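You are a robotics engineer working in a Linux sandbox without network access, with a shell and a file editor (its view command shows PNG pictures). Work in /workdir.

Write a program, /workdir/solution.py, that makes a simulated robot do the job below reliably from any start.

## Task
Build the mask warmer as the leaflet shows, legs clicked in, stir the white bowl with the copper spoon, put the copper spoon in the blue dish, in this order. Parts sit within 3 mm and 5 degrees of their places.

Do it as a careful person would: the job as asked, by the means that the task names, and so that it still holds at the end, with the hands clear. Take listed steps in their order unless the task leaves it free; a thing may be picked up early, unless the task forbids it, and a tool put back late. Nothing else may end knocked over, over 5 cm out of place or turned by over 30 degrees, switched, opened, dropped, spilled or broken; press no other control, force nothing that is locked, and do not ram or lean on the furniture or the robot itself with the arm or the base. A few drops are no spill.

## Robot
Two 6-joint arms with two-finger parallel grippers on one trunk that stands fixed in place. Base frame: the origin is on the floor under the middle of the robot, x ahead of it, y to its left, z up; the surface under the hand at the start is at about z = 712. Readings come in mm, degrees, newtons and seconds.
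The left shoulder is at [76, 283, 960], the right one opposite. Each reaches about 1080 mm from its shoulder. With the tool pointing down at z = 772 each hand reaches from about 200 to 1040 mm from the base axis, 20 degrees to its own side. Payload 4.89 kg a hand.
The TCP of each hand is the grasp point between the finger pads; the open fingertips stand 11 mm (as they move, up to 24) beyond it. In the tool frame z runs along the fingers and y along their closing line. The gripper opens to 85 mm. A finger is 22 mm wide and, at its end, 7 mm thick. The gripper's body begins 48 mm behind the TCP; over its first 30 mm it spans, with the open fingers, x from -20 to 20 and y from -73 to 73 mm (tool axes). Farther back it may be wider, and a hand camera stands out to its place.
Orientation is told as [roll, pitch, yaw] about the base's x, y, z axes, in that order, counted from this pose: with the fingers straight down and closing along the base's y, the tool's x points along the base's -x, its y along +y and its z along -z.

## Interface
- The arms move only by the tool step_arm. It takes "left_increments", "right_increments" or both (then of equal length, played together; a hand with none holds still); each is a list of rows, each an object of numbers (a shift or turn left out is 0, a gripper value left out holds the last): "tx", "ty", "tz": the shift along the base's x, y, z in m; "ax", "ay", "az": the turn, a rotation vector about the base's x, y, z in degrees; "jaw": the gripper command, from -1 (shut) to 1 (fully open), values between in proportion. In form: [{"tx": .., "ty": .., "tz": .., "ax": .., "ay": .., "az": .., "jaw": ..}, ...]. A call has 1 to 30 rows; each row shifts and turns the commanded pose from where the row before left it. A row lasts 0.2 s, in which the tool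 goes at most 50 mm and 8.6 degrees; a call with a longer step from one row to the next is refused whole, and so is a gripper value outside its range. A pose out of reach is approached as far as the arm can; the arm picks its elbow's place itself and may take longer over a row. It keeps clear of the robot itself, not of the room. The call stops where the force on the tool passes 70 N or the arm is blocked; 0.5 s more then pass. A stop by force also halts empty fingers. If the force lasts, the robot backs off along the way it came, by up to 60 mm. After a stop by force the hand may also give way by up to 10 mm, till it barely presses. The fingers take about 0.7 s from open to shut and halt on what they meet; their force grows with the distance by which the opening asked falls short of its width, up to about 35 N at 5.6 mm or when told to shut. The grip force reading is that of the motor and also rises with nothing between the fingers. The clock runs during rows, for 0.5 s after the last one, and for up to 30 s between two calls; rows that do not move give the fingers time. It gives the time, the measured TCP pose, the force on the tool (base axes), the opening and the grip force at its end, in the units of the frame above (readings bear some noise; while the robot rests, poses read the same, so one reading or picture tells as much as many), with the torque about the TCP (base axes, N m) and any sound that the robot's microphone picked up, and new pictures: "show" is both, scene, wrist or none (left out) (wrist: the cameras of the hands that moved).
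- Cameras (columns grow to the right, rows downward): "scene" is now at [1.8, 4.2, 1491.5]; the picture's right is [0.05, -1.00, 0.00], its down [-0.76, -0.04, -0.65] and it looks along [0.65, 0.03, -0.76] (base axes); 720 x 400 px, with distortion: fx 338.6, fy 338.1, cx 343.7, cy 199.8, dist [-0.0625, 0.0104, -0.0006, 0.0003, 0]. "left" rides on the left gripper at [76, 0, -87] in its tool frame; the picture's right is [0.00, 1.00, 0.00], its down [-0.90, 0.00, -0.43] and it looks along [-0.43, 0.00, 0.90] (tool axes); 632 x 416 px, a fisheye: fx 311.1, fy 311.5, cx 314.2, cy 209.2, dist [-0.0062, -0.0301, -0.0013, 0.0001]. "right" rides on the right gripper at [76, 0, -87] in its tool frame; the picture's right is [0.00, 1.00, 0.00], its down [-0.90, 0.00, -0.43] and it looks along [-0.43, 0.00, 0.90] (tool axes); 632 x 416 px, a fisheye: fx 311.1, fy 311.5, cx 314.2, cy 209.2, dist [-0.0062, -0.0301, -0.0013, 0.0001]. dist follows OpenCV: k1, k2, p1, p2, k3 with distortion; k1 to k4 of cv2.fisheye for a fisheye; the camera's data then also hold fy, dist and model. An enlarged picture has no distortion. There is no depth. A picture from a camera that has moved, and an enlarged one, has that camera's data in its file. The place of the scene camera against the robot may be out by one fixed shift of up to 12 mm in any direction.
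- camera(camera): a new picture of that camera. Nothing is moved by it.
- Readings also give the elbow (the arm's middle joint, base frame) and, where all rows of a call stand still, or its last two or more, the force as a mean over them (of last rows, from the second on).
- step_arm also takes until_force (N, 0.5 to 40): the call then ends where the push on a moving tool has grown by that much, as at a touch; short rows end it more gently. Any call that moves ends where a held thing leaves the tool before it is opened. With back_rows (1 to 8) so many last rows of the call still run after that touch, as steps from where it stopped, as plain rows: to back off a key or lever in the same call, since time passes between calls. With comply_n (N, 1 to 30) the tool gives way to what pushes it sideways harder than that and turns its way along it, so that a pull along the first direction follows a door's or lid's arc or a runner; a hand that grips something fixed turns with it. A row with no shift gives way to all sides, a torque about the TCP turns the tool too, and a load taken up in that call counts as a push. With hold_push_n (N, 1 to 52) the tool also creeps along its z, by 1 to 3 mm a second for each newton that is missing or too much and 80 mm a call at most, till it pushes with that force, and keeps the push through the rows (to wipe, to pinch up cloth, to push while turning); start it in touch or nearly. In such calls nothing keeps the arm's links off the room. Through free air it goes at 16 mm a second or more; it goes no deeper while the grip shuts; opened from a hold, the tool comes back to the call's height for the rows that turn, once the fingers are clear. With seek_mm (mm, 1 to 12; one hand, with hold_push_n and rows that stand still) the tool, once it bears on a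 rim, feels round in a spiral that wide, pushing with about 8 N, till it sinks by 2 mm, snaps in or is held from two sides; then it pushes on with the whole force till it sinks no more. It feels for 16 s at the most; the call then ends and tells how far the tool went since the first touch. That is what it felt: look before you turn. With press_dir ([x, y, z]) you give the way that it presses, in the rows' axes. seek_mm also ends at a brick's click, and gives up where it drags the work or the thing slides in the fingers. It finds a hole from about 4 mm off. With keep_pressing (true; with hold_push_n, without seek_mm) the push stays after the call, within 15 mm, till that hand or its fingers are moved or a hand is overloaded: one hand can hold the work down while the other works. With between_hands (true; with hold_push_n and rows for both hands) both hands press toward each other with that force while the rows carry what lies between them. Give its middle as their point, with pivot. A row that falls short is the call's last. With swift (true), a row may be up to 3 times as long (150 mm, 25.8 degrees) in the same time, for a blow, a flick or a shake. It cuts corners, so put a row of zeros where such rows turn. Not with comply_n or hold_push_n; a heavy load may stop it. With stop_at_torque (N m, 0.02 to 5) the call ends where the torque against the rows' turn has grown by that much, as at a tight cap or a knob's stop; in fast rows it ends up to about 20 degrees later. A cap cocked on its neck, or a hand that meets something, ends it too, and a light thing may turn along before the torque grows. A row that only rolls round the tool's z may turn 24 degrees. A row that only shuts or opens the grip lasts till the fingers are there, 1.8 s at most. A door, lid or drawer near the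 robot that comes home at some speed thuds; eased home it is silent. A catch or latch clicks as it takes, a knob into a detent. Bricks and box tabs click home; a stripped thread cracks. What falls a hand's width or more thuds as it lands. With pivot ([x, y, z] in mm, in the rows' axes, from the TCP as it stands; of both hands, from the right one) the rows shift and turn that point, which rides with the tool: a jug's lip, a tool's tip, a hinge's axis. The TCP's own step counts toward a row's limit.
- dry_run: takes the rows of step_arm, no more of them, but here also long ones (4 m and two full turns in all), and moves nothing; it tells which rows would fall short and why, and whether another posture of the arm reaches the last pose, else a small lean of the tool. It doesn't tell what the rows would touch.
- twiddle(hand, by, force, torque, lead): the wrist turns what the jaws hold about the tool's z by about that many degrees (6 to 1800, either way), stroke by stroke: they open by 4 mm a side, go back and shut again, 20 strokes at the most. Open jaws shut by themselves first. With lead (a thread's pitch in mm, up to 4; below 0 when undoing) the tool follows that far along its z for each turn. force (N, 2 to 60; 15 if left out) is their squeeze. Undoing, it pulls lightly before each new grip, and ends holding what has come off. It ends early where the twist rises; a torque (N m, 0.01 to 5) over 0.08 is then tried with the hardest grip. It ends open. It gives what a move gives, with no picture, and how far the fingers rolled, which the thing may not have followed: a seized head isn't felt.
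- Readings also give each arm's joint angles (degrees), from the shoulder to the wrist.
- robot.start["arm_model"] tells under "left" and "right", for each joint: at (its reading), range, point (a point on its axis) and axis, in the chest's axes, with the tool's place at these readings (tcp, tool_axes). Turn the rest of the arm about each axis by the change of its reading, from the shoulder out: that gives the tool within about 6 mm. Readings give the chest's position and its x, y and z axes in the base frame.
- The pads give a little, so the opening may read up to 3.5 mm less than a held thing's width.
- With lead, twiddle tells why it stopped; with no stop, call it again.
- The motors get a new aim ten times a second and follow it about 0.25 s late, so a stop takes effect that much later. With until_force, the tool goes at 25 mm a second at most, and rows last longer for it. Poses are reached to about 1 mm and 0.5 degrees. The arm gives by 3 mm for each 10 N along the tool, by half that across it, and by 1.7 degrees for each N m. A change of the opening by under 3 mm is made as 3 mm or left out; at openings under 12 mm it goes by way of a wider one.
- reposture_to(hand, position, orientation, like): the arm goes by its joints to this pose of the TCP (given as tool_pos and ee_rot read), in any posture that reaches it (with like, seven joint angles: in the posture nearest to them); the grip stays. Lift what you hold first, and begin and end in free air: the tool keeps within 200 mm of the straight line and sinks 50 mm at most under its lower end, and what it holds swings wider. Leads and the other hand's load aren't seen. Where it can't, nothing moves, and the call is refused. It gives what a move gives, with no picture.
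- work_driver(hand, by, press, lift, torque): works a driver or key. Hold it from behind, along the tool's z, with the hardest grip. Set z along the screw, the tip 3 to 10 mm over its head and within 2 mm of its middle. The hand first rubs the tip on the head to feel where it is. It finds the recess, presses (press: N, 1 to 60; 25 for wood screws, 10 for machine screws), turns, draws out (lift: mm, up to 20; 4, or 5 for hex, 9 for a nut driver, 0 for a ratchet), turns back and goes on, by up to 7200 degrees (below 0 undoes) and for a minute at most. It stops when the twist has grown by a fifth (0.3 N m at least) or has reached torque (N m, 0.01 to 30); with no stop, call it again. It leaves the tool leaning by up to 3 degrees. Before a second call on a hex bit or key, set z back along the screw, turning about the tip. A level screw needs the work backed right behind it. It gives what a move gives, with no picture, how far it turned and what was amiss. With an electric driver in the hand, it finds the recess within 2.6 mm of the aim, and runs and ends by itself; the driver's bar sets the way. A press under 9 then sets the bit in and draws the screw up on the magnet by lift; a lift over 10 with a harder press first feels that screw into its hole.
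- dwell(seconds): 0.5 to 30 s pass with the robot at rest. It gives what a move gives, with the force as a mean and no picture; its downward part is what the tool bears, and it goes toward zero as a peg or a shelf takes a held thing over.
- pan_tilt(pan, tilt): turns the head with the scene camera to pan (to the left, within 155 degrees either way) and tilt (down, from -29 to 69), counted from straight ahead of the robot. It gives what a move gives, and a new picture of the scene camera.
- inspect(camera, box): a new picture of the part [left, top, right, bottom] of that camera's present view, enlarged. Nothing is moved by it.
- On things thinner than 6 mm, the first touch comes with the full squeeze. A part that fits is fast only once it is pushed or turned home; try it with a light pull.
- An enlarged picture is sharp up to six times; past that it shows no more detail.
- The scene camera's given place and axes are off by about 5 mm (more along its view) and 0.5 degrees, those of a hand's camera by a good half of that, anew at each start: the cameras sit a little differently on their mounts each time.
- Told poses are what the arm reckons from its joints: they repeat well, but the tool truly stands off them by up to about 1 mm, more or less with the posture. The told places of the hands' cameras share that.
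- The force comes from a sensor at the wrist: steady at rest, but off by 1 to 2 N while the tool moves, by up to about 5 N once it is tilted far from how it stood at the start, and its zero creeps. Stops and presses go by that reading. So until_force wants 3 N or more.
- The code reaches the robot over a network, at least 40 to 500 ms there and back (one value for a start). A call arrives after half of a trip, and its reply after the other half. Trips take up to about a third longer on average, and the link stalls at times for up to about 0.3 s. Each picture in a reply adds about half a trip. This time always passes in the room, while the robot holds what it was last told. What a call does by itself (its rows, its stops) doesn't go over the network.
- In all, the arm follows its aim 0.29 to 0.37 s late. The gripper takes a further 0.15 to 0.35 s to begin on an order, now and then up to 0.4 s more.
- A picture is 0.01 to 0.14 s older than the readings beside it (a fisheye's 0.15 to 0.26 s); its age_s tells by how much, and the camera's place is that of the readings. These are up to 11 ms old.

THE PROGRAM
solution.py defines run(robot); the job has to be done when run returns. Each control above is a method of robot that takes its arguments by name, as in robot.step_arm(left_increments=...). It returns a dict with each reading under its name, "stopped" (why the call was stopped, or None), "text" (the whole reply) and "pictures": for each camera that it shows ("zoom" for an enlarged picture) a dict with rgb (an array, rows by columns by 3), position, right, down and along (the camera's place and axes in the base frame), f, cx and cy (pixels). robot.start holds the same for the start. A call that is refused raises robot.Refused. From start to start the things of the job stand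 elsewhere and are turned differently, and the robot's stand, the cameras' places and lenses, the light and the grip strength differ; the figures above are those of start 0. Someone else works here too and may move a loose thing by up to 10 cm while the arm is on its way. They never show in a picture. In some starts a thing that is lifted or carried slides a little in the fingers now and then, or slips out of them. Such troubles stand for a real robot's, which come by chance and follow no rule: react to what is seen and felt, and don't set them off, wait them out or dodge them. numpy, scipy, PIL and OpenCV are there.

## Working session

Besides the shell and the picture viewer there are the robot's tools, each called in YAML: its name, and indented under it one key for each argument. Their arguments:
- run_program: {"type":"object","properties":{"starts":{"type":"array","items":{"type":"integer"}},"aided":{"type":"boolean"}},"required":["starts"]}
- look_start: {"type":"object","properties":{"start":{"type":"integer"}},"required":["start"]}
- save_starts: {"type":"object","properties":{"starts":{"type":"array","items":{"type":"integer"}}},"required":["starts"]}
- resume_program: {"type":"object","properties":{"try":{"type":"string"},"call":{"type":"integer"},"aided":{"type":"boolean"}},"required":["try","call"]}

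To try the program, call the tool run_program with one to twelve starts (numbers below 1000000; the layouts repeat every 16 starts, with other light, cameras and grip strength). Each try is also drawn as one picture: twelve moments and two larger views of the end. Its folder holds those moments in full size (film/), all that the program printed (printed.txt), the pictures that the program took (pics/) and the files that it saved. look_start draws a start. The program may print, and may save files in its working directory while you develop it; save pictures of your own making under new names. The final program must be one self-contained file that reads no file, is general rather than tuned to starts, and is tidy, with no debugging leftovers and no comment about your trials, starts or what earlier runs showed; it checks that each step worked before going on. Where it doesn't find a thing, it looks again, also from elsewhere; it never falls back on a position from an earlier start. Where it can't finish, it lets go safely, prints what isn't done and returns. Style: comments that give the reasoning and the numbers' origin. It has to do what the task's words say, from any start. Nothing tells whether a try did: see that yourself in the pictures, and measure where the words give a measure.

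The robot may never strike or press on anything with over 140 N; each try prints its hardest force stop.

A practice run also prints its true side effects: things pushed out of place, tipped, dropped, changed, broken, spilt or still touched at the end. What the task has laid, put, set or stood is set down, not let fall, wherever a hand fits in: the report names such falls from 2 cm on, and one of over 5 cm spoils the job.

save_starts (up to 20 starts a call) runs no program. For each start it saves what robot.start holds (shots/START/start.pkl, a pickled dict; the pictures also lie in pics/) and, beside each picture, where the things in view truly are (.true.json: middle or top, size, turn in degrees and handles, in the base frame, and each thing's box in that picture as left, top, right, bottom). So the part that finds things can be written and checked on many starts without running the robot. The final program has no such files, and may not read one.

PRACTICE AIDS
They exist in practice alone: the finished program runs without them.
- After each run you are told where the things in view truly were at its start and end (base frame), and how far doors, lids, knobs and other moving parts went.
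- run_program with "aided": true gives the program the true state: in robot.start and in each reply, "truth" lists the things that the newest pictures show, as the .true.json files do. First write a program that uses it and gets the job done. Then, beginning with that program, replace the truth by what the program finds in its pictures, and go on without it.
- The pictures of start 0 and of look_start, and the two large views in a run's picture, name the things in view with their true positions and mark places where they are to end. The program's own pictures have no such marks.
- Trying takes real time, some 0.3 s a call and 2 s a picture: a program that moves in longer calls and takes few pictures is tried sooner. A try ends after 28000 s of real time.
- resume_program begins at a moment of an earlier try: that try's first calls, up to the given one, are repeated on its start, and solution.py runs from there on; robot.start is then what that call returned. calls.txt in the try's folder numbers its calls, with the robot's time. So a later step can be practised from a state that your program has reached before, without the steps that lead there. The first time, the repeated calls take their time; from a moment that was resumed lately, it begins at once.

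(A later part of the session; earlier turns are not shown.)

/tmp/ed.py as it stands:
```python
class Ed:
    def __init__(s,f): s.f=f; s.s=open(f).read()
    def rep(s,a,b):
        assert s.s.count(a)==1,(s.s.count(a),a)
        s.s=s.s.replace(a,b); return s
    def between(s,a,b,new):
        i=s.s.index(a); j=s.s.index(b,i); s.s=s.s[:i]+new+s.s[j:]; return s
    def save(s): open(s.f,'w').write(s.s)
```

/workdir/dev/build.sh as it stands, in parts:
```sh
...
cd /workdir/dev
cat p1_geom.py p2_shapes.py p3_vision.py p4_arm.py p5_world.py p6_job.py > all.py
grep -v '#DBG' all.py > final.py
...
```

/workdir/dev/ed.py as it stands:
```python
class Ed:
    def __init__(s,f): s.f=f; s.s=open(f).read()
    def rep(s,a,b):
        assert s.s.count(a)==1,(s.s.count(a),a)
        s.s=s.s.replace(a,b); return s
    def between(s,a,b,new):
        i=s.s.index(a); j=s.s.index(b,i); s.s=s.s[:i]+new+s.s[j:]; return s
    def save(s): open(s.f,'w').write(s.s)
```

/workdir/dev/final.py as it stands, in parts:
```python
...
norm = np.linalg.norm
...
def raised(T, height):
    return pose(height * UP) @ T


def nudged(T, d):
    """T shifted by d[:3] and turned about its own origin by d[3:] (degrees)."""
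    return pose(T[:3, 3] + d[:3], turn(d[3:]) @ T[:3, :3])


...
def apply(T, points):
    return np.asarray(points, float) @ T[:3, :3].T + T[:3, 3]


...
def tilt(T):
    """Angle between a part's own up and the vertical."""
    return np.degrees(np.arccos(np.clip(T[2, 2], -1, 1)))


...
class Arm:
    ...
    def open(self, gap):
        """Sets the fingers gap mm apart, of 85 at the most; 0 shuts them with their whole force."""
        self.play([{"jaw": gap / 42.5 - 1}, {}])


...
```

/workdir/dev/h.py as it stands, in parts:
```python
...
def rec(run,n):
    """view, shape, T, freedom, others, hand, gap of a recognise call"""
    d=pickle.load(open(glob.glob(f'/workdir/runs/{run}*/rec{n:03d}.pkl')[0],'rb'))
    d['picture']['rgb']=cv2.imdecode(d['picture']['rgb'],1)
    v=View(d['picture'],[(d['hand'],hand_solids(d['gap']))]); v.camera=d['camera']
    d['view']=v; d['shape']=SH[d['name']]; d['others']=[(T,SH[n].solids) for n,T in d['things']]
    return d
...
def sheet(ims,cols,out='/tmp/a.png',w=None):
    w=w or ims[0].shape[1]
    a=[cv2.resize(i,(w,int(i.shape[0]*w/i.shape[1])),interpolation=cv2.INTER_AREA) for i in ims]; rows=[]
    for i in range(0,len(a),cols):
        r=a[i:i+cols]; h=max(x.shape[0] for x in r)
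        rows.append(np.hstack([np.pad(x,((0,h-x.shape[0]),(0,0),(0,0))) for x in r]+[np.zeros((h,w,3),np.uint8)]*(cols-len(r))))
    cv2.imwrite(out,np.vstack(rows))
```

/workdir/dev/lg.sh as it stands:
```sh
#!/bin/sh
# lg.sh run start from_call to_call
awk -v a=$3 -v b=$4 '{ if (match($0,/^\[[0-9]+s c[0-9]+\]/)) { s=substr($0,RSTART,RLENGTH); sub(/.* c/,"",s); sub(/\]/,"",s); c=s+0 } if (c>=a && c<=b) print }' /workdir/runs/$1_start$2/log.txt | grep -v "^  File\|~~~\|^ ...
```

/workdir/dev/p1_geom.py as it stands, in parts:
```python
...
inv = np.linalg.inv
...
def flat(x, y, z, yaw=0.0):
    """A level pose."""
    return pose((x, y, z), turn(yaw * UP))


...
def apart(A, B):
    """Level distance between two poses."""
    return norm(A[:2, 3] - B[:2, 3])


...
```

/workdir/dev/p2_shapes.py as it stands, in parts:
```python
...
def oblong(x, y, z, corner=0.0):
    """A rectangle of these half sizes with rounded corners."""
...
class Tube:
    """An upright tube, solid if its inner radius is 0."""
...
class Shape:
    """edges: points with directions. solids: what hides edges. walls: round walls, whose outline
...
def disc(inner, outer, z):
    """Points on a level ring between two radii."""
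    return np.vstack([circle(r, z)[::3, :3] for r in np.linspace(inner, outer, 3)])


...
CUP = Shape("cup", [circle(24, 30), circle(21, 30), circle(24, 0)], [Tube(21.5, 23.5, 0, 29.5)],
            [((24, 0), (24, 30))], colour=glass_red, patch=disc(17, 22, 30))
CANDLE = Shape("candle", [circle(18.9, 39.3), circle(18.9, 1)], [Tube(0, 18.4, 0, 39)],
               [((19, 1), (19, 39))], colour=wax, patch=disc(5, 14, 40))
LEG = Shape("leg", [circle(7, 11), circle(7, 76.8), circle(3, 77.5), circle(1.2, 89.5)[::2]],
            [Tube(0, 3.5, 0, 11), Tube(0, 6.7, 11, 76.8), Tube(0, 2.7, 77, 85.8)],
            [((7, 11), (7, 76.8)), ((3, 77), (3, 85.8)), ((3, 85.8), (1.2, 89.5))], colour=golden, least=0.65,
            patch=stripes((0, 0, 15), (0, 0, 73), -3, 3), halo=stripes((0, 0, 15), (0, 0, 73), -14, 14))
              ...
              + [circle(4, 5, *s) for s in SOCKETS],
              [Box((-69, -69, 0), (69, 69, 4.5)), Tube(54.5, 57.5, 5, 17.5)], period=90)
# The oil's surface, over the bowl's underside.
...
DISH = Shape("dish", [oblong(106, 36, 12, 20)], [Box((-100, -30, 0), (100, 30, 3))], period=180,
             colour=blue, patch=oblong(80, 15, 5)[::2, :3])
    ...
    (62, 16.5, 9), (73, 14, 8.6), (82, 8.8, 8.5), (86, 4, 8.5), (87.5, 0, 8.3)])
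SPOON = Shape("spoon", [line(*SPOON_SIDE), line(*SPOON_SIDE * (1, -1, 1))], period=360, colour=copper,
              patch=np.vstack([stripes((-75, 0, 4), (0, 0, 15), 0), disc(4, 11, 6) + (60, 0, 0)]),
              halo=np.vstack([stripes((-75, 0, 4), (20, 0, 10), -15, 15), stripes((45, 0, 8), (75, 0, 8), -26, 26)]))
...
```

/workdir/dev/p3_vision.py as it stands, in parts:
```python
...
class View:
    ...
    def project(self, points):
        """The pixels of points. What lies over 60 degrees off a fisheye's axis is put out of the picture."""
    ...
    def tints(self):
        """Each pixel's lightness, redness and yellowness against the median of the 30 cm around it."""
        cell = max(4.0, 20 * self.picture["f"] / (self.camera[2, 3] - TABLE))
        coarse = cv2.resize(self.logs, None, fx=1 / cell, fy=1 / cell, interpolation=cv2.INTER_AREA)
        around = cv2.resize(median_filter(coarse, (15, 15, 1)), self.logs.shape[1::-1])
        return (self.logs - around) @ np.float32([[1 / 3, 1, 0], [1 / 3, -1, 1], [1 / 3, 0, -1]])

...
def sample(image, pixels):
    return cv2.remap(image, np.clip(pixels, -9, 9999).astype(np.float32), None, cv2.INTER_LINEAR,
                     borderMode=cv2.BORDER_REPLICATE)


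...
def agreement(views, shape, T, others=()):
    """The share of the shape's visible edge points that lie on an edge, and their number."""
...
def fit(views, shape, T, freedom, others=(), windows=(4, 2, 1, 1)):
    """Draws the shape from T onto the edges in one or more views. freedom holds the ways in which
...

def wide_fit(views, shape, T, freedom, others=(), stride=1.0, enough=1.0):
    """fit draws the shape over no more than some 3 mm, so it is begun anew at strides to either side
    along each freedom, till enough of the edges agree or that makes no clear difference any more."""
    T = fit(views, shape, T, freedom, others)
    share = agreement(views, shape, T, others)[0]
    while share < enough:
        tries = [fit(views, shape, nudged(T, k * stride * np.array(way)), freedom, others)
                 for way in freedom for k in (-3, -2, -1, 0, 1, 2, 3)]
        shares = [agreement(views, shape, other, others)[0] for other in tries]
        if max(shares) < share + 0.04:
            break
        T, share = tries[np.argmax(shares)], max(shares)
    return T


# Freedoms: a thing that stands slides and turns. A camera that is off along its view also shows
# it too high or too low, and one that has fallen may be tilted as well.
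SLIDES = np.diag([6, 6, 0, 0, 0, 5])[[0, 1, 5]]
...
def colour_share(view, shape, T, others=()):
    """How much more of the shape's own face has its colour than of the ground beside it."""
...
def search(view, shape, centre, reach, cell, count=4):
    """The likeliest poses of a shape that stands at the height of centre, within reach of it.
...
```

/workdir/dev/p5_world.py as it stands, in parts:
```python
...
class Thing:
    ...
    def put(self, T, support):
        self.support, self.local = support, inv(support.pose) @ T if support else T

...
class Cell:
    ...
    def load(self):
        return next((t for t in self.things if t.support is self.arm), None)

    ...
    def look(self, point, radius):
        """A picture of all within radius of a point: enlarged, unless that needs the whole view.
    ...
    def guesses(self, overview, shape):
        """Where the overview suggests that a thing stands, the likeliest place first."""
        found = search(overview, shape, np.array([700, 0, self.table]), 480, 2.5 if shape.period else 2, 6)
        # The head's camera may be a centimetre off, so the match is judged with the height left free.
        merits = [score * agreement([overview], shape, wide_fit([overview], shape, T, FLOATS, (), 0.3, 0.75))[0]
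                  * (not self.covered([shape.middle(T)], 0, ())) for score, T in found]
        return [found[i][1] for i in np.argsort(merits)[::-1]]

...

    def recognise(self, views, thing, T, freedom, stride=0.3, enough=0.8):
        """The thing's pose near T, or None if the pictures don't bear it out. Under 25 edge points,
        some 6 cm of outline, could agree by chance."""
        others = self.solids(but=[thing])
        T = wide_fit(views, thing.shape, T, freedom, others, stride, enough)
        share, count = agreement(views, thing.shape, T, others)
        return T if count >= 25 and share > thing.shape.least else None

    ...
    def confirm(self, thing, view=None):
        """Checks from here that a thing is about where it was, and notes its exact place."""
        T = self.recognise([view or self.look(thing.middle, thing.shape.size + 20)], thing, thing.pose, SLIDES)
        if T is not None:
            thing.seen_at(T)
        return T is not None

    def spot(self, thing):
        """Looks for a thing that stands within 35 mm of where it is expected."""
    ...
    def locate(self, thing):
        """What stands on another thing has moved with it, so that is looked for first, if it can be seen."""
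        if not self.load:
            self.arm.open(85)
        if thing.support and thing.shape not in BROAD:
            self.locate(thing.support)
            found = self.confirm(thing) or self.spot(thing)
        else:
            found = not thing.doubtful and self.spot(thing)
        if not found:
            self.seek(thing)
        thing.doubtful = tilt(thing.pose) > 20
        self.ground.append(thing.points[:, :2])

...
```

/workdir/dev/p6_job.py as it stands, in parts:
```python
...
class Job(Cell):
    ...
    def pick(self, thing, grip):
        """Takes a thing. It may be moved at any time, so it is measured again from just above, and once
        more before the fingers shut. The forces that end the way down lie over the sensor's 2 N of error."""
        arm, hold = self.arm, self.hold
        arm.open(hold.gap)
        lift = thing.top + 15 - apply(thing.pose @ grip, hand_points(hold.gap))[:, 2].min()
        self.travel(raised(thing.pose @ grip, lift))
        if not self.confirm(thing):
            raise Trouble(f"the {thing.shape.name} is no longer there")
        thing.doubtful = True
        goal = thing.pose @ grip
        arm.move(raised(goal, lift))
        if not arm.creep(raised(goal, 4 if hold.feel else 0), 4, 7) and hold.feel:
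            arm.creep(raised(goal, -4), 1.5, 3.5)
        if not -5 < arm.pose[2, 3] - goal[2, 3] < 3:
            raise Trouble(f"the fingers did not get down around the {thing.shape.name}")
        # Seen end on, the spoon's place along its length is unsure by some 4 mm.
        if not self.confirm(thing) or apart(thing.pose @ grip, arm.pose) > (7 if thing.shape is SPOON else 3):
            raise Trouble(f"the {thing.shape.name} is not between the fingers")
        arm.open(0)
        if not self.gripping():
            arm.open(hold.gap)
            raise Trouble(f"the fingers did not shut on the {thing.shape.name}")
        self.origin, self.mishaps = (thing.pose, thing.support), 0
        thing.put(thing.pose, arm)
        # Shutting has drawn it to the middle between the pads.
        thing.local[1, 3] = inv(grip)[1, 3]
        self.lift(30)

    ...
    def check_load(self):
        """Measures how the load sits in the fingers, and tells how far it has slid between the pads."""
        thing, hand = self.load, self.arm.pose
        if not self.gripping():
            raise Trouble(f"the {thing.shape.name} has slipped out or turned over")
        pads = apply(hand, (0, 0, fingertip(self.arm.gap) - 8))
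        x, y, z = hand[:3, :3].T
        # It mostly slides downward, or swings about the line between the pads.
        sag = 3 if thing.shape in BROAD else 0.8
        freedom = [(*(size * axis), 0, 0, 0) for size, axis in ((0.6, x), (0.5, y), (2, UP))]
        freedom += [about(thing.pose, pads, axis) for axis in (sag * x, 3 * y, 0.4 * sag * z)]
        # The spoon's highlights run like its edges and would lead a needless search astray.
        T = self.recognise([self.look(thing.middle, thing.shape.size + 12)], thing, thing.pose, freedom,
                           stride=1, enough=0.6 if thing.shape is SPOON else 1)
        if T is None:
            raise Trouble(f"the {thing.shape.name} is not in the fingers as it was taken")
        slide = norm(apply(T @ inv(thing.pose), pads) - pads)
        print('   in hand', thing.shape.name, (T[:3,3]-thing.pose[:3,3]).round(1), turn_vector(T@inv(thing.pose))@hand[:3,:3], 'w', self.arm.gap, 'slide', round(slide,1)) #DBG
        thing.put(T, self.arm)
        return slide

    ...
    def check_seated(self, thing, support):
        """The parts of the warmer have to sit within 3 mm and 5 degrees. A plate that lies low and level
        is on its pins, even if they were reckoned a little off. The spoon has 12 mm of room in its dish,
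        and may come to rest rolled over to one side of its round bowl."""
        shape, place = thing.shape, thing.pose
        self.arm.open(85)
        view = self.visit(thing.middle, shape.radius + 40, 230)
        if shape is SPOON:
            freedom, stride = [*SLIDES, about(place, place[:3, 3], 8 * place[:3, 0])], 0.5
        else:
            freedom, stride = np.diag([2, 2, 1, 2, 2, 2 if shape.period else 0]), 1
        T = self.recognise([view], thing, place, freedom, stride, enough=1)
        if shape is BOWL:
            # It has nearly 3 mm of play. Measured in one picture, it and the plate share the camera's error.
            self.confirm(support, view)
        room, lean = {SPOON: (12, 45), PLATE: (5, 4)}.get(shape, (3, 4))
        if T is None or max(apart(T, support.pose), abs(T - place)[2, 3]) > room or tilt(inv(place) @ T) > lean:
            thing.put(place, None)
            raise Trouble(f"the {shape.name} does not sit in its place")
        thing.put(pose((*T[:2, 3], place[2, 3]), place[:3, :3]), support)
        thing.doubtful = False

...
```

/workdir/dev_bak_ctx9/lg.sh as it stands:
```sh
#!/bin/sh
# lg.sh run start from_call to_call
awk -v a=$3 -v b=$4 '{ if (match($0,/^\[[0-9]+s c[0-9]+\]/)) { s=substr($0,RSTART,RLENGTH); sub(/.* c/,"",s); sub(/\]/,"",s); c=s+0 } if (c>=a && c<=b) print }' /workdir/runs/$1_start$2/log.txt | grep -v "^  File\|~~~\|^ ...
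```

View /tmp/a.png

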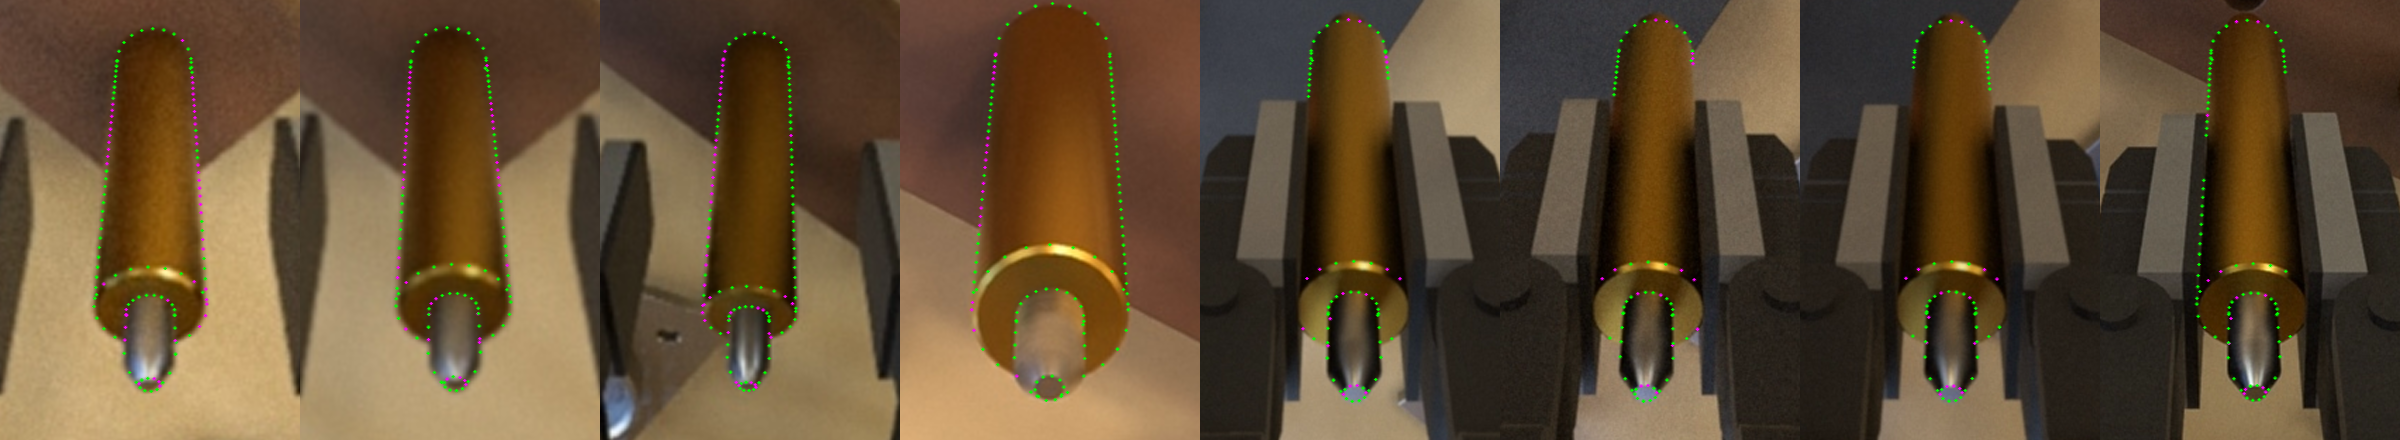

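```bash
cd /workdir/dev; python - <<'E'
from ed import Ed
e=Ed('p3_vision.py')
e.between('def wide_fit(','# Freedoms:','''def wide_fit(views, shape, T, freedom, others=(), stride=0.3, enough=0.8, leaps=()):
    """fit draws the shape over no more than some 3 mm, so it is begun anew at strides to either side
    along each freedom, and after each of the leaps, till enough of the edges agree or that makes no
    clear difference any more."""
    nudges = [k * stride * np.array(way) for way in freedom for k in range(-3, 4)] + list(leaps)
    T = fit(views, shape, T, freedom, others)
    share = agreement(views, shape, T, others)[0]
    while share < enough:
        tries = [fit(views, shape, nudged(T, nudge), freedom, others) for nudge in nudges]
        shares = [agreement(views, shape, other, others)[0] for other in tries]
        if max(shares) < share + 0.04:
            break
        T, share = tries[np.argmax(shares)], max(shares)
    return T


''')
e.save()
print(open('p3_vision.py').read().count('# Freedoms:'))
e=Ed('p5_world.py')
e.rep("FLOATS, (), 0.3, 0.75))[0]","FLOATS, enough=0.75))[0]")
e.rep("def recognise(self, views, thing, T, freedom, stride=0.3, enough=0.8):","def recognise(self, views, thing, T, freedom, stricter=0.0, **search_options):")
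e.rep("T = wide_fit(views, thing.shape, T, freedom, others, stride, enough)","T = wide_fit(views, thing.shape, T, freedom, others, **search_options)")
e.rep("share > thing.shape.least else None","share > thing.shape.least + stricter else None")
e.rep("found = self.confirm(thing) or self.spot(thing)","found = self.confirm(thing) or not thing.doubtful and self.spot(thing)")
e.save()
e=Ed('p6_job.py')
e.rep('''        # The spoon's highlights run like its edges and would lead a needless search astray.
        T = self.recognise([self.look(thing.middle, thing.shape.size + 12)], thing, thing.pose, freedom,
                           stride=1, enough=0.6 if thing.shape is SPOON else 1)
''','''        if thing.shape is SPOON:
            # From so close its highlights run like its edges, and would lead a needless search astray.
            options = dict(stricter=-0.1, enough=0.5)
        else:
            # The fingers' edges lend support to wrong poses, so the whole length of the pads is searched.
            options = dict(stricter=0.1, enough=1, leaps=[(0, 0, z, 0, 0, 0) for z in range(-28, 29, 4) if abs(z) > 6])
        view = self.look(thing.middle, thing.shape.size + 12)
        T = self.recognise([view], thing, thing.pose, freedom, stride=1, **options)
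''')
e.rep("freedom, stride, enough=1)","freedom, stride=stride, enough=1)")
e.rep('''        thing.doubtful = True
        goal = thing.pose @ grip
''','''        # From here on the fingers may disturb it, so after a trouble it is sought whichever way it lies.
        support, thing.doubtful = thing.support, True
        thing.put(thing.pose, None)
        goal = thing.pose @ grip
''')
e.rep("self.origin, self.mishaps = (thing.pose, thing.support), 0","self.origin, self.mishaps = (thing.pose, support), 0")
e.save()
e=Ed('p2_shapes.py')
e.rep("colour=glass_red, patch=disc(17, 22, 30))","colour=glass_red, patch=disc(17, 22, 30), least=0.7)")
e.rep("colour=wax, patch=disc(5, 14, 40))","colour=wax, patch=disc(5, 14, 40), least=0.7)")
e.rep("colour=golden, least=0.65,","colour=golden, least=0.56,")
e.rep("Tube(54.5, 57.5, 5, 17.5)], period=90)","Tube(54.5, 57.5, 5, 17.5)], period=90, least=0.55)")
e.rep('''period=360, colour=copper,
              patch=np.vstack''','''period=360, colour=copper, least=0.52,
              patch=np.vstack''')
e.save()
E
./build.sh; awk 'length>120{print FILENAME": "FNR}' final.py
cat > t26.py <<'E'
from h import *
import re,random
k=int(sys.argv[1]); rng=np.random.default_rng(k)
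leaps=[(0,0,z,0,0,0) for z in range(-28,29,4) if abs(z)>6]
def go(d,T):
    t=time.time(); G=wide_fit([d['view']],d['shape'],T,d['freedom'],d['others'],1,1,leaps); return G,agreement([d['view']],d['shape'],G,d['others'])[0],time.time()-t
if k==0:
    for name,ns in (('054_start98',(53,55,57,59,61)),('054_start93',(32,34,36,38,40)),('053_start79',(38,))):
        for n in ns:
            d=rec(name,n); G,a,t=go(d,d['T']); print(name,n,(G-d['T'])[:3,3].round(1),round(tilt(G),1),round(a,2),round(t,1))
ds=[d for d in pickle.load(open(f'/tmp/ds{k}.pkl','rb')) if d[2]=='check_load' and d[3]!='spoon']
for sh in ('leg','cup','candle','plate','bowl'):
    R=[]
    for name,n,who,_,F,neg in [d for d in ds if d[3]==sh][:10]:
        d=rec(name,n); row=[]
        for T in (d['T'],raised(d['T'],rng.uniform(7,26))):
            G,a,t=go(d,T); row+=[norm(apply(G,d['shape'].points)-apply(F,d['shape'].points),axis=1).mean(),a,t]
        R.append(row)
    R=np.array(R); print(sh,'same: maxmove %.1f minag %.2f t %.1f'%(R[:,0].max(),R[:,1].min(),R[:,2].mean()),'| slid: moves',R[:,3].round(1),'ag',R[:,4].round(2))
E
export OMP_NUM_THREADS=1; (python t26.py 0 & python t26.py 1; wait)
```

```text
1
ok 0.4
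leg same: maxmove 1.8 minag 0.81 t 1.3 | slid: moves [ 0.3  0.3 31.6  1.   1.3 33.3  0.4 31.  25.9  0.1] ag [0.92 0.84 0.81 0.87 0.84 0.74 0.92 0.87 0.82 0.83]
cup same: maxmove 0.2 minag 0.89 t 1.5 | slid: moves [0.1 0.3 0.2 0.3 0.1 0.1 0.1 0.1 0.1 0.1] ag [0.98 0.96 0.95 0.91 0.92 0.89 0.95 0.94 0.97 0.93]
candle same: maxmove 0.3 minag 0.89 t 1.1 | slid: moves [0.  0.7 0.1 0.  0.1 0.2 0.2 0.4 0.4 0. ] ag [0.99 0.95 0.99 0.94 0.9  0.96 0.93 0.95 0.99 0.91]
plate same: maxmove 0.2 minag 0.80 t 2.3 | slid: moves [0.2 0.3 0.1 0.1 0.1 0.2 3.8 1.1 0.3 0.3] ag [0.87 0.91 0.85 0.88 0.93 0.81 0.53 0.8  0.84 0.79]
bowl same: maxmove 3.0 minag 0.80 t 2.1 | slid: moves [0.3 0.5 0.2 0.2 3.  0.4 1.6 0.7 2.4 0.5] ag [0.85 0.88 0.93 0.95 0.86 0.9  0.85 0.98 0.78 0.93]
054_start98 53 [  0.9   0.6 -17.6] 0.7 0.81 2.5
054_start98 55 [ -4.4   2.9 -19.2] 6.1 0.9 3.5
054_start98 57 [-1.8  1.6 -0.8] 2.1 0.61 1.9
054_start98 59 [ -2.6   2.6 -24.5] 3.4 0.7 2.0
054_start98 61 [-0.2  1.  -0.9] 1.1 0.56 1.0
054_start93 32 [  0.2   1.5 -25. ] 0.7 0.84 2.0
054_start93 34 [ -1.   -0.7 -24.5] 0.9 0.88 1.9
054_start93 36 [  2.5  -1.  -24.3] 2.5 0.9 3.3
054_start93 38 [ -1.5   0.6 -24.9] 1.7 0.89 2.5
054_start93 40 [-7.   3.1 -0.8] 8.1 0.88 2.2
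053_start79 38 [  0.6   0.3 -29.1] 0.5 0.84 2.0
leg same: maxmove 28.2 minag 0.83 t 1.6 | slid: moves [ 0.2  0.6  0.2 32.   0.1  0.2  0.3  0.4 66.9  0.6] ag [0.83 0.92 0.86 0.93 0.81 0.82 0.86 0.86 1.   0.83]
cup same: maxmove 0.6 minag 0.89 t 1.7 | slid: moves [0.1 0.4 0.1 0.2 0.4 0.4 0.1 0.1 0.1 0.1] ag [0.94 0.88 0.98 0.98 0.98 0.91 0.95 0.97 0.98 0.95]
candle same: maxmove 1.3 minag 0.91 t 1.8 | slid: moves [0.7 0.2 0.1 0.6 0.1 0.8 0.2 1.2 0.2 0.2] ag [0.93 0.94 0.98 0.95 0.96 0.92 0.98 0.91 0.93 0.97]
plate same: maxmove 1.3 minag 0.83 t 2.2 | slid: moves [0.1 0.2 0.1 0.6 0.3 0.3 0.1 0.1 2.2 0.2] ag [0.89 0.86 0.89 0.85 0.82 0.87 0.91 0.93 0.84 0.86]
bowl same: maxmove 1.7 minag 0.76 t 2.7 | slid: moves [1.7 0.1 0.6 0.8 1.5 0.2 0.  1.8 1.4 0.2] ag [0.78 0.88 0.78 0.89 0.81 0.83 0.94 0.83 0.95 0.9 ]
```

```bash
cd /workdir/dev; python - <<'E'
from ed import Ed
e=Ed('p6_job.py')
e.rep('''            # The fingers' edges lend support to wrong poses, so the whole length of the pads is searched.
            options = dict(stricter=0.1, enough=1, leaps=[(0, 0, z, 0, 0, 0) for z in range(-28, 29, 4) if abs(z) > 6])
''','''            # The fingers' edges lend support to a pose that it has left, so it is sought all down the pads.
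            options = dict(stricter=0.1, enough=1, leaps=[(0, 0, -drop, 0, 0, 0) for drop in range(8, 33, 4)])
''')
e.save()
E
cat > t26.py <<'E'
from h import *
import re,random
k=int(sys.argv[1])
leaps=[(0,0,-z,0,0,0) for z in range(8,33,4)]
def go(d,T):
    G=wide_fit([d['view']],d['shape'],T,d['freedom'],d['others'],1,1,leaps); return G,agreement([d['view']],d['shape'],G,d['others'])[0]
if k==0:
    for name,ns in (('054_start98',(53,55,57,59,61)),('054_start93',(32,34,36,38,40)),('053_start79',(38,))):
        for n in ns:
            d=rec(name,n); G,a=go(d,d['T']); print(name,n,(G-d['T'])[:3,3].round(1),round(tilt(G),1),round(a,2))
R=[]
for run in sorted(glob.glob('/workdir/runs/05[234]_start*')+glob.glob('/workdir/runs/04[78]_start*'))[k::2]:
    name=run.split('/')[-1]
    for n in re.findall(r'#(\d+) check_load leg ok',open(run+'/log.txt').read()):
        n=int(n)
        if name=='054_start98' and n>=53 or name=='054_start93' and 32<=n<=38: continue
        d=rec(name,n); G,a=go(d,d['T']); m=norm((G-d['F'])[:3,3]); R.append((m,a,norm((G-d['T'])[:2,3]),norm((d['F']-d['T'])[:2,3])))
        if m>2.5: print('moved',name,n,(G-d['T'])[:3,3].round(1),(d['F']-d['T'])[:3,3].round(1),round(a,2))
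print(len(R),np.percentile(R,[0,5,50,95,100],axis=0).T)
E
export OMP_NUM_THREADS=1; (python t26.py 0 & python t26.py 1; wait)
```

```text
183 [[0.   0.03 0.11 1.21 2.13]
 [0.76 0.78 0.86 0.91 0.93]
 [0.03 0.1  0.47 1.19 2.16]
 [0.03 0.12 0.44 1.06 2.16]]
054_start98 53 [  0.9   0.6 -17.6] 0.7 0.81
054_start98 55 [ -4.4   2.9 -19.2] 6.1 0.9
054_start98 57 [-1.8  1.6 -0.8] 2.1 0.61
054_start98 59 [ -2.6   2.6 -24.5] 3.4 0.7
054_start98 61 [-0.2  1.  -0.9] 1.1 0.56
054_start93 32 [  0.2   1.5 -25. ] 0.7 0.84
054_start93 34 [ -1.   -0.7 -24.5] 0.9 0.88
054_start93 36 [  2.5  -1.  -24.3] 2.5 0.9
054_start93 38 [ -1.5   0.6 -24.9] 1.7 0.89
054_start93 40 [-7.   3.1 -0.8] 8.1 0.88
053_start79 38 [  0.6   0.3 -29.1] 0.5 0.84
192 [[0.01 0.03 0.13 1.06 2.03]
 [0.75 0.8  0.86 0.91 0.94]
 [0.03 0.11 0.41 1.16 7.61]
 [0.   0.11 0.39 1.23 7.57]]
```

```bash
cd /workdir/dev; ls ../runs/054_start90/pics | head -12; grep survey ../runs/054_start90/log.txt | cut -c1-300; ./lg.sh 054 89 252 270 200; ./lg.sh 054 96 248 262 160
```

```text
000_left.json
000_left.png
000_right.json
000_right.png
000_scene.json
000_scene.png
004_zoom.json
004_zoom.png
005_zoom.json
005_zoom.png
006_zoom.json
006_zoom.png
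[9s c6] survey [('base', [698.0, -138.0]), ('leg block', [752.0, 168.0]), ('dish', [438.0, -320.0]), ('bowl', [582.0, -278.0]), ('plate', [830.0, 10.0]), ('cup', [508.0, -138.0]), ('candle', [448.0, -194.0]), ('spoon', [590.0, -20.0])]
[707s c253] #71 confirm dish ok (311.3,-236.8,712.7 y142.1 t0.0) d=[0.8 0. 0. ] r=[0. 0. 0.1] ag=0.92/104 col=0.32
[707s c254] #72 check_load spoon ok (311.3,-237.4,737.4 y141.9 t0.6) d=[ 0.5 -0.2 -0. ] r=[-0.2 -0.5 -0.2] ag=0.76/104 col=0.69
 in hand spoon [ 0.5 -0.2 -0. ] [-0.2 -0.6 0.1] w 12.2 slide 0.6
[710s c255] line_up [-0.1 0.2 17.2]
[713s c256] creep (True, ([ 0.4, -0.1, 6.2]), [-0.2, -0.6, 1.4], '(311.6,-236.7,719.4 y141.9 t0.3)')
[724s c261] #73 check_seated spoon ok (312.6,-237.7,716.2 y141.6 t6.2) d=[ 1.3 -0.9 0. ] r=[-4.9 3.7 -0.5] ag=0.87/130 col=0.45
[733s c264] #74 check_seated bowl ok (625.4,-75.8,804.5 y14.4 t0.1) d=[-0.4 0. 0.8] r=[ 0.1 -0.1 0. ] ag=0.97/178 col=0.63
[733s c264] #75 confirm plate ok (625.9,-75.3,798.7 y44.6 t0.0) d=[-0. -0.1 0. ] r=[ 0. 0. -0.] ag=0.82/159 col=1.00
The job is done.
[580s c250] #70 confirm bowl ok (767.5,-4.9,802.9 y12.4 t0.0) d=[ 0.2 -0.2 0. ] r=[ 0. 0. -2.5] ag=0.97/178 col=1.00
 specks after 0.0 w 11.0 [ 0.4 -0.9]
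[580s c252] bring [-46. 563. 7.]
[587s c254] #71 confirm dish ok (537.8,-240.6,711.9 y141.3 t0.0) d=[ 0.5 -1.1 0. ] r=[ 0. 0. -0.3] ag=0.86/86 col=0.91
[587s c254] TROUBLE the spoon has slipped out or turned over
Trouble (lay the spoon in the dish): the spoon has slipped out or turned over
[588s c255] [493.1, -204.6, 763.7] w 1.9 g 33.5 F [0.6, -0.3, 0.3] []
[590s c256] bring [-46. 564. 7.]
[592s c258] #72 confirm dish ok (537.7,-240.7,711.9 y141.3 t0.0) d=[-0.1 -0. 0. ] r=[ 0. 0. -0.] ag=0.88/88 col=0.91
[592s c258] TROUBLE the spoon has slipped out or turned over
Trouble (lay the spoon in the dish): the spoon has slipped out or turned over
[593s c259] [493.8, -205.6, 764.7] w 1.9 g 32.9 F [0.8, -0.5, 0.0] []
[595s c260] lay_down (648.7,102.5,711.9 y61.1 t0.0)
```

```bash
cd /workdir/dev; grep -h "dish" ../runs/054_start89/log.txt | cut -c1-200; python - <<'E'
import re,glob,numpy as np
for run in sorted(glob.glob('/workdir/runs/05[234]_start*')):
    pass
E
ls ../runs/054_start89 | grep -v "^ov\|^rec"; python - <<'E'
from h import *
import re
L=open('../runs/054_start89/log.txt').read()
ns=[int(n) for n in re.findall(r'#(\d+) \w+ dish',L)]
sheet([cv2.imread(f'../runs/054_start89/ov{n:03d}.jpg') for n in ns+[73]],4,w=480)
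E
```

```text
[10s c6] survey [('base', [622.0, -65.0]), ('leg block', [708.0, 188.0]), ('dish', [305.0, -230.0]), ('bowl', [540.0, -250.0]), ('plate', [815.0, 52.0]), ('cup', [360.0, -92.0]), ('candle', [442.0, -6
[566s c215] #63 spot dish ok (310.5,-236.8,712.7 y142.0 t0.0) d=[-0.1  1.6  0. ] r=[ 0.   0.  -0.2] ag=0.86/184 col=0.57
[707s c253] #71 confirm dish ok (311.3,-236.8,712.7 y142.1 t0.0) d=[0.8 0.  0. ] r=[0.  0.  0.1] ag=0.92/104 col=0.32
calls.txt
film
film.png
log.txt
oil233.pkl
oil250.pkl
oil251.pkl
pics
printed.txt
solution.py
```

View /tmp/a.png

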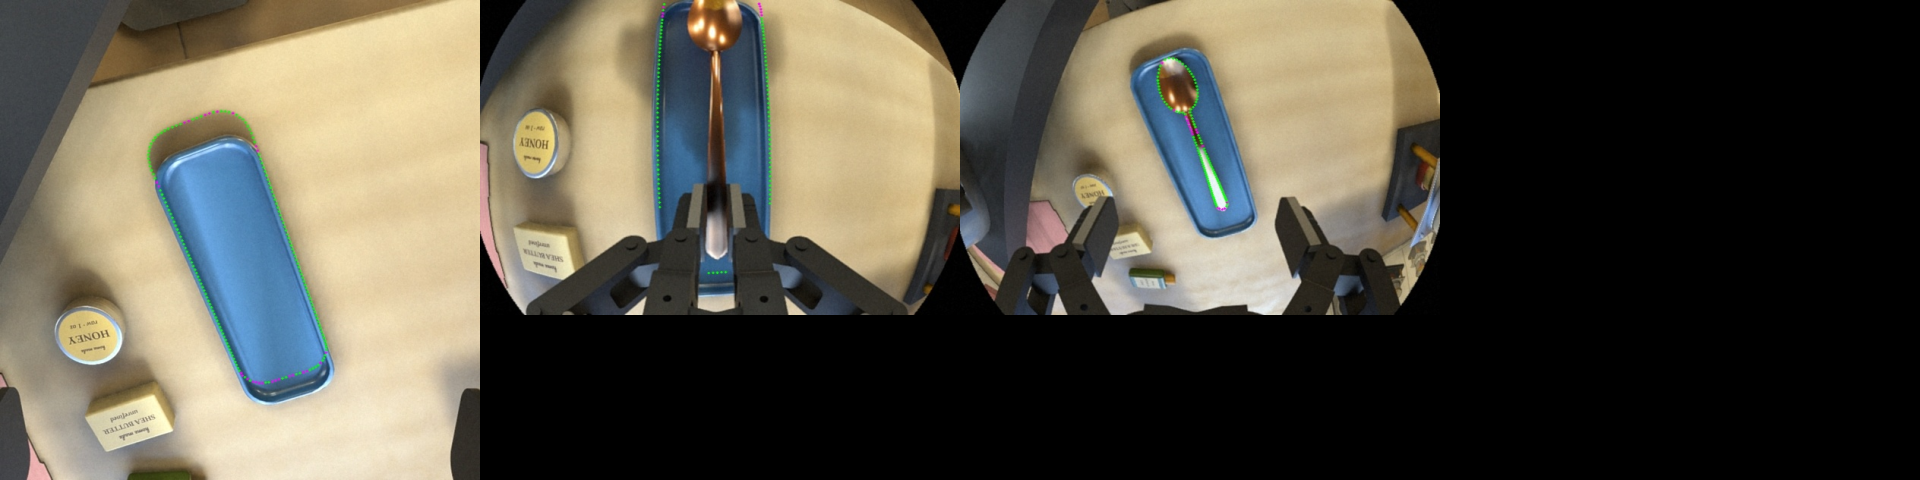

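```bash
cd /workdir/dev; python - <<'E'
import json; d=json.load(open('layouts.json')); print(type(d), list(d)[:3] if isinstance(d,dict) else len(d)); x=d[list(d)[0]] if isinstance(d,dict) else d[0]; print(str(x)[:500])
E
python - <<'E'
from h import *
import re
ims=[]
for run in ('054_start89','053_start84','053_start82','054_start96','053_start83','054_start92'):
    n=int(re.findall(r'#(\d+) spot dish',open(f'../runs/{run}/log.txt').read())[0]); d=rec(run,n); v=d['view']; F=d['F']
    g=np.stack([*np.meshgrid(np.arange(-135,135,.33),np.arange(-50,50,.33))],-1); g=np.dstack([g,np.full(g.shape[:2],12.)])
    ims.append(sample(np.uint8(v.picture['rgb'])[...,::-1].copy(),v.project(apply(F,g))))
sheet(ims,2)
E
```

```text
<class 'list'> 16
{'base': [768.0, -4.0, -135.0], 'cup': [580.0, -33.0, 127.0], 'candle': [462.0, -5.0, 83.0], 'plate': [963.0, 151.0, 45.0], 'bowl': [645.0, -150.0, -42.0], 'spoon': [648.0, 102.0, 61.0], 'dish': [537.0, -240.0, -39.0], 'leaflet': [995.0, -173.0, -120.0], 'block': [831.0, 291.0, -159.0]}
```

View /tmp/a.png

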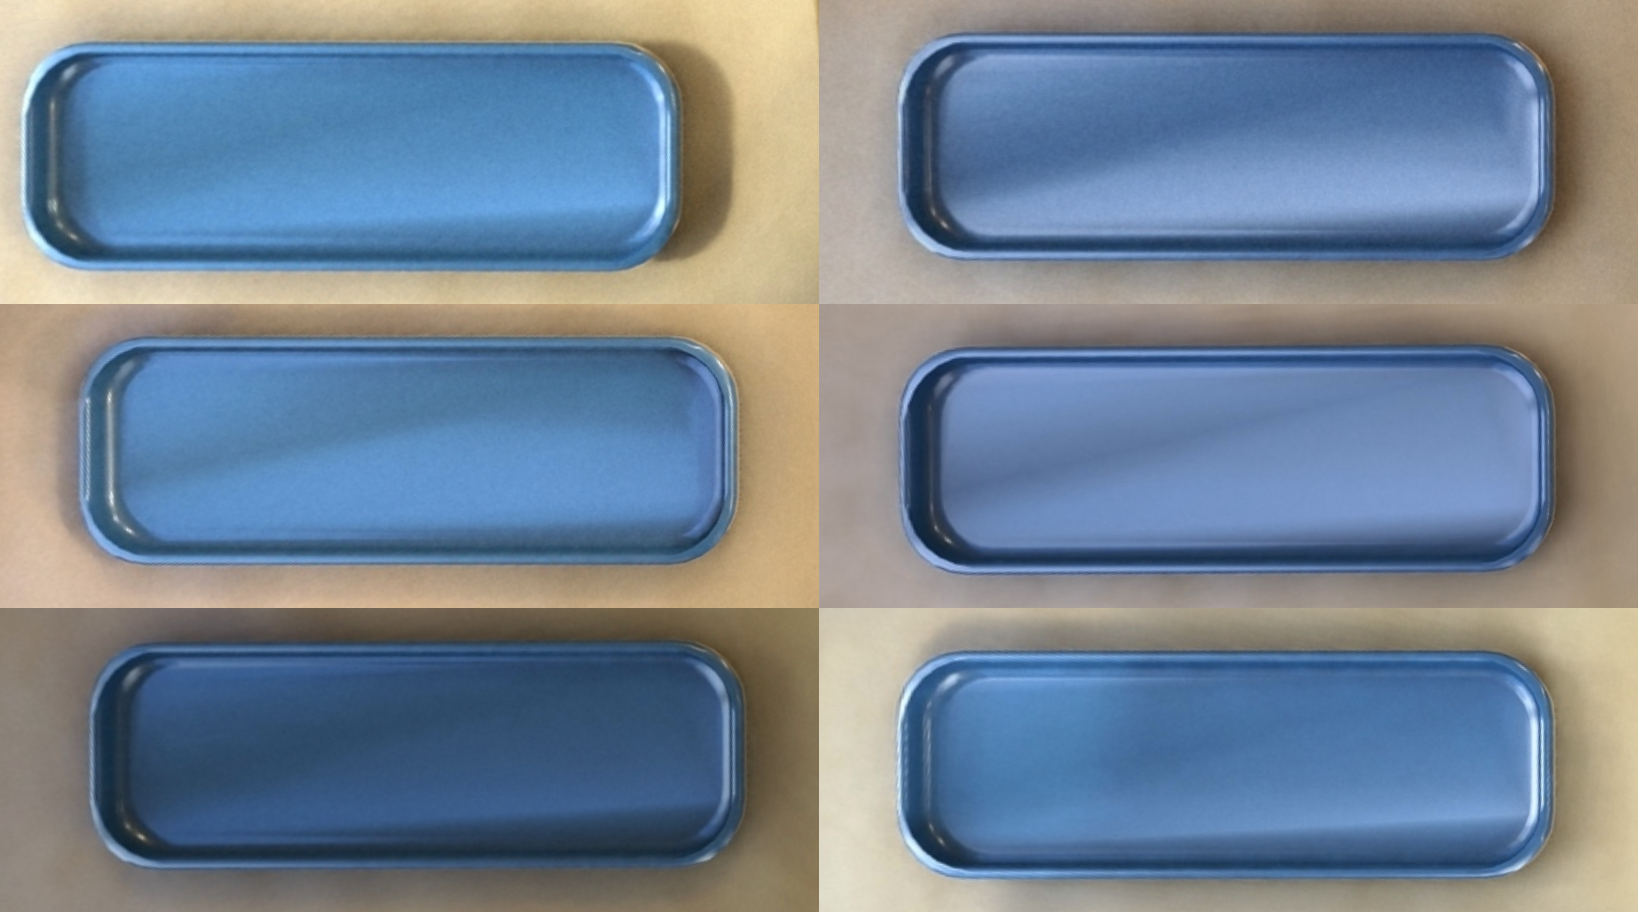

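```bash
cd /workdir/dev; cat > t27.py <<'E'
from h import *
import re
LAY=json.load(open('layouts.json')); D=[]
for run in sorted(glob.glob('/workdir/runs/05[234]_start*')+glob.glob('/workdir/runs/04[78]_start*')):
    name=run.split('/')[-1]; L=open(run+'/log.txt').read(); tr=LAY[int(name.split('start')[1])%16]['dish']
    for who in ('spot','confirm'):
        ns=re.findall(r'#(\d+) %s dish ok'%who,L)
        if ns: d=rec(name,int(ns[0])); d['view'].picture['rgb']=np.uint8(d['view'].picture['rgb']); D.append((who,name,int(ns[0]),flat(tr[0],tr[1],d['F'][2,3],tr[2])))
def blue2(l,r,y): return r+y<-0.3
V={'old':DISH,
 'outer':Shape('d',[oblong(107.5,37,13,22)],DISH.solids,period=180,colour=blue2,patch=oblong(102,31,12,18)[::2,:3],halo=oblong(113,43,12,26)[::2,:3]),
 'both':Shape('d',[oblong(107.5,37,13,22),oblong(104.5,34,13,19)],DISH.solids,period=180,colour=blue2,patch=oblong(102,31,12,18)[::2,:3],halo=oblong(113,43,12,26)[::2,:3])}
R={(k,w):[] for k in V for w in('spot','confirm')}; tints=[]; rng=np.random.default_rng(0)
for who,name,n,T in D:
    d=rec(name,n); v=d['view']
    if apart(T,d['F'])>25: continue
    if who=='spot': tints.append(np.median(sample(v.tints,v.project(apply(T,DISH.patch))[None])[0],0))
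    off=rng.uniform(-15,15,2)
    for k,s in V.items():
        G=search(v,s,T[:3,3]+(*off,0),35,1.4,1)[0][1] if who=='spot' else nudged(T,np.array([*off/12,0,0,0,0]))
        G=wide_fit([v],s,G,SLIDES,d['others']); e=apply(inv(T),G[:3,3])
        R[k,who].append((abs(e[0]),abs(e[1]),agreement([v],s,G,d['others'])[0],colour_share(v,s,G)))
for k,r in R.items(): print(k,len(r),*np.percentile(r,[0,50,90,100],axis=0).T)
print(np.percentile(tints,[0,50,100],axis=0).T)
E
python t27.py
```

```text
('old', 'spot') 46 [ 0.01  1.11  2.19 18.12] [0.02 1.71 2.72 3.32] [0.81 0.89 0.93 0.94] [0.43 0.72 1.   1.  ]
('old', 'confirm') 45 [0.07 1.02 2.89 5.76] [0.01 1.12 2.44 3.21] [0.74 0.89 1.   1.  ] [0.   0.35 0.85 1.  ]
('outer', 'spot') 46 [0.01 0.83 1.79 2.3 ] [0.04 0.7  1.43 2.1 ] [0.77 0.89 0.93 0.96] [0.99 1.   1.   1.  ]
('outer', 'confirm') 45 [0.01 1.08 2.84 7.57] [0.07 0.7  1.51 2.67] [0.69 0.83 0.92 0.97] [0.67 0.93 1.   1.  ]
('both', 'spot') 46 [0.05 0.66 2.13 2.6 ] [0.12 0.73 1.4  2.77] [0.77 0.87 0.93 0.95] [0.99 1.   1.   1.  ]
('both', 'confirm') 45 [0.1  1.01 2.17 3.73] [0.01 0.8  2.08 4.14] [0.54 0.8  0.92 0.95] [0.58 0.95 1.   1.  ]
[[-0.36 -0.21 -0.01]
 [-0.5  -0.41 -0.24]
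 [-0.48 -0.39 -0.28]]
```

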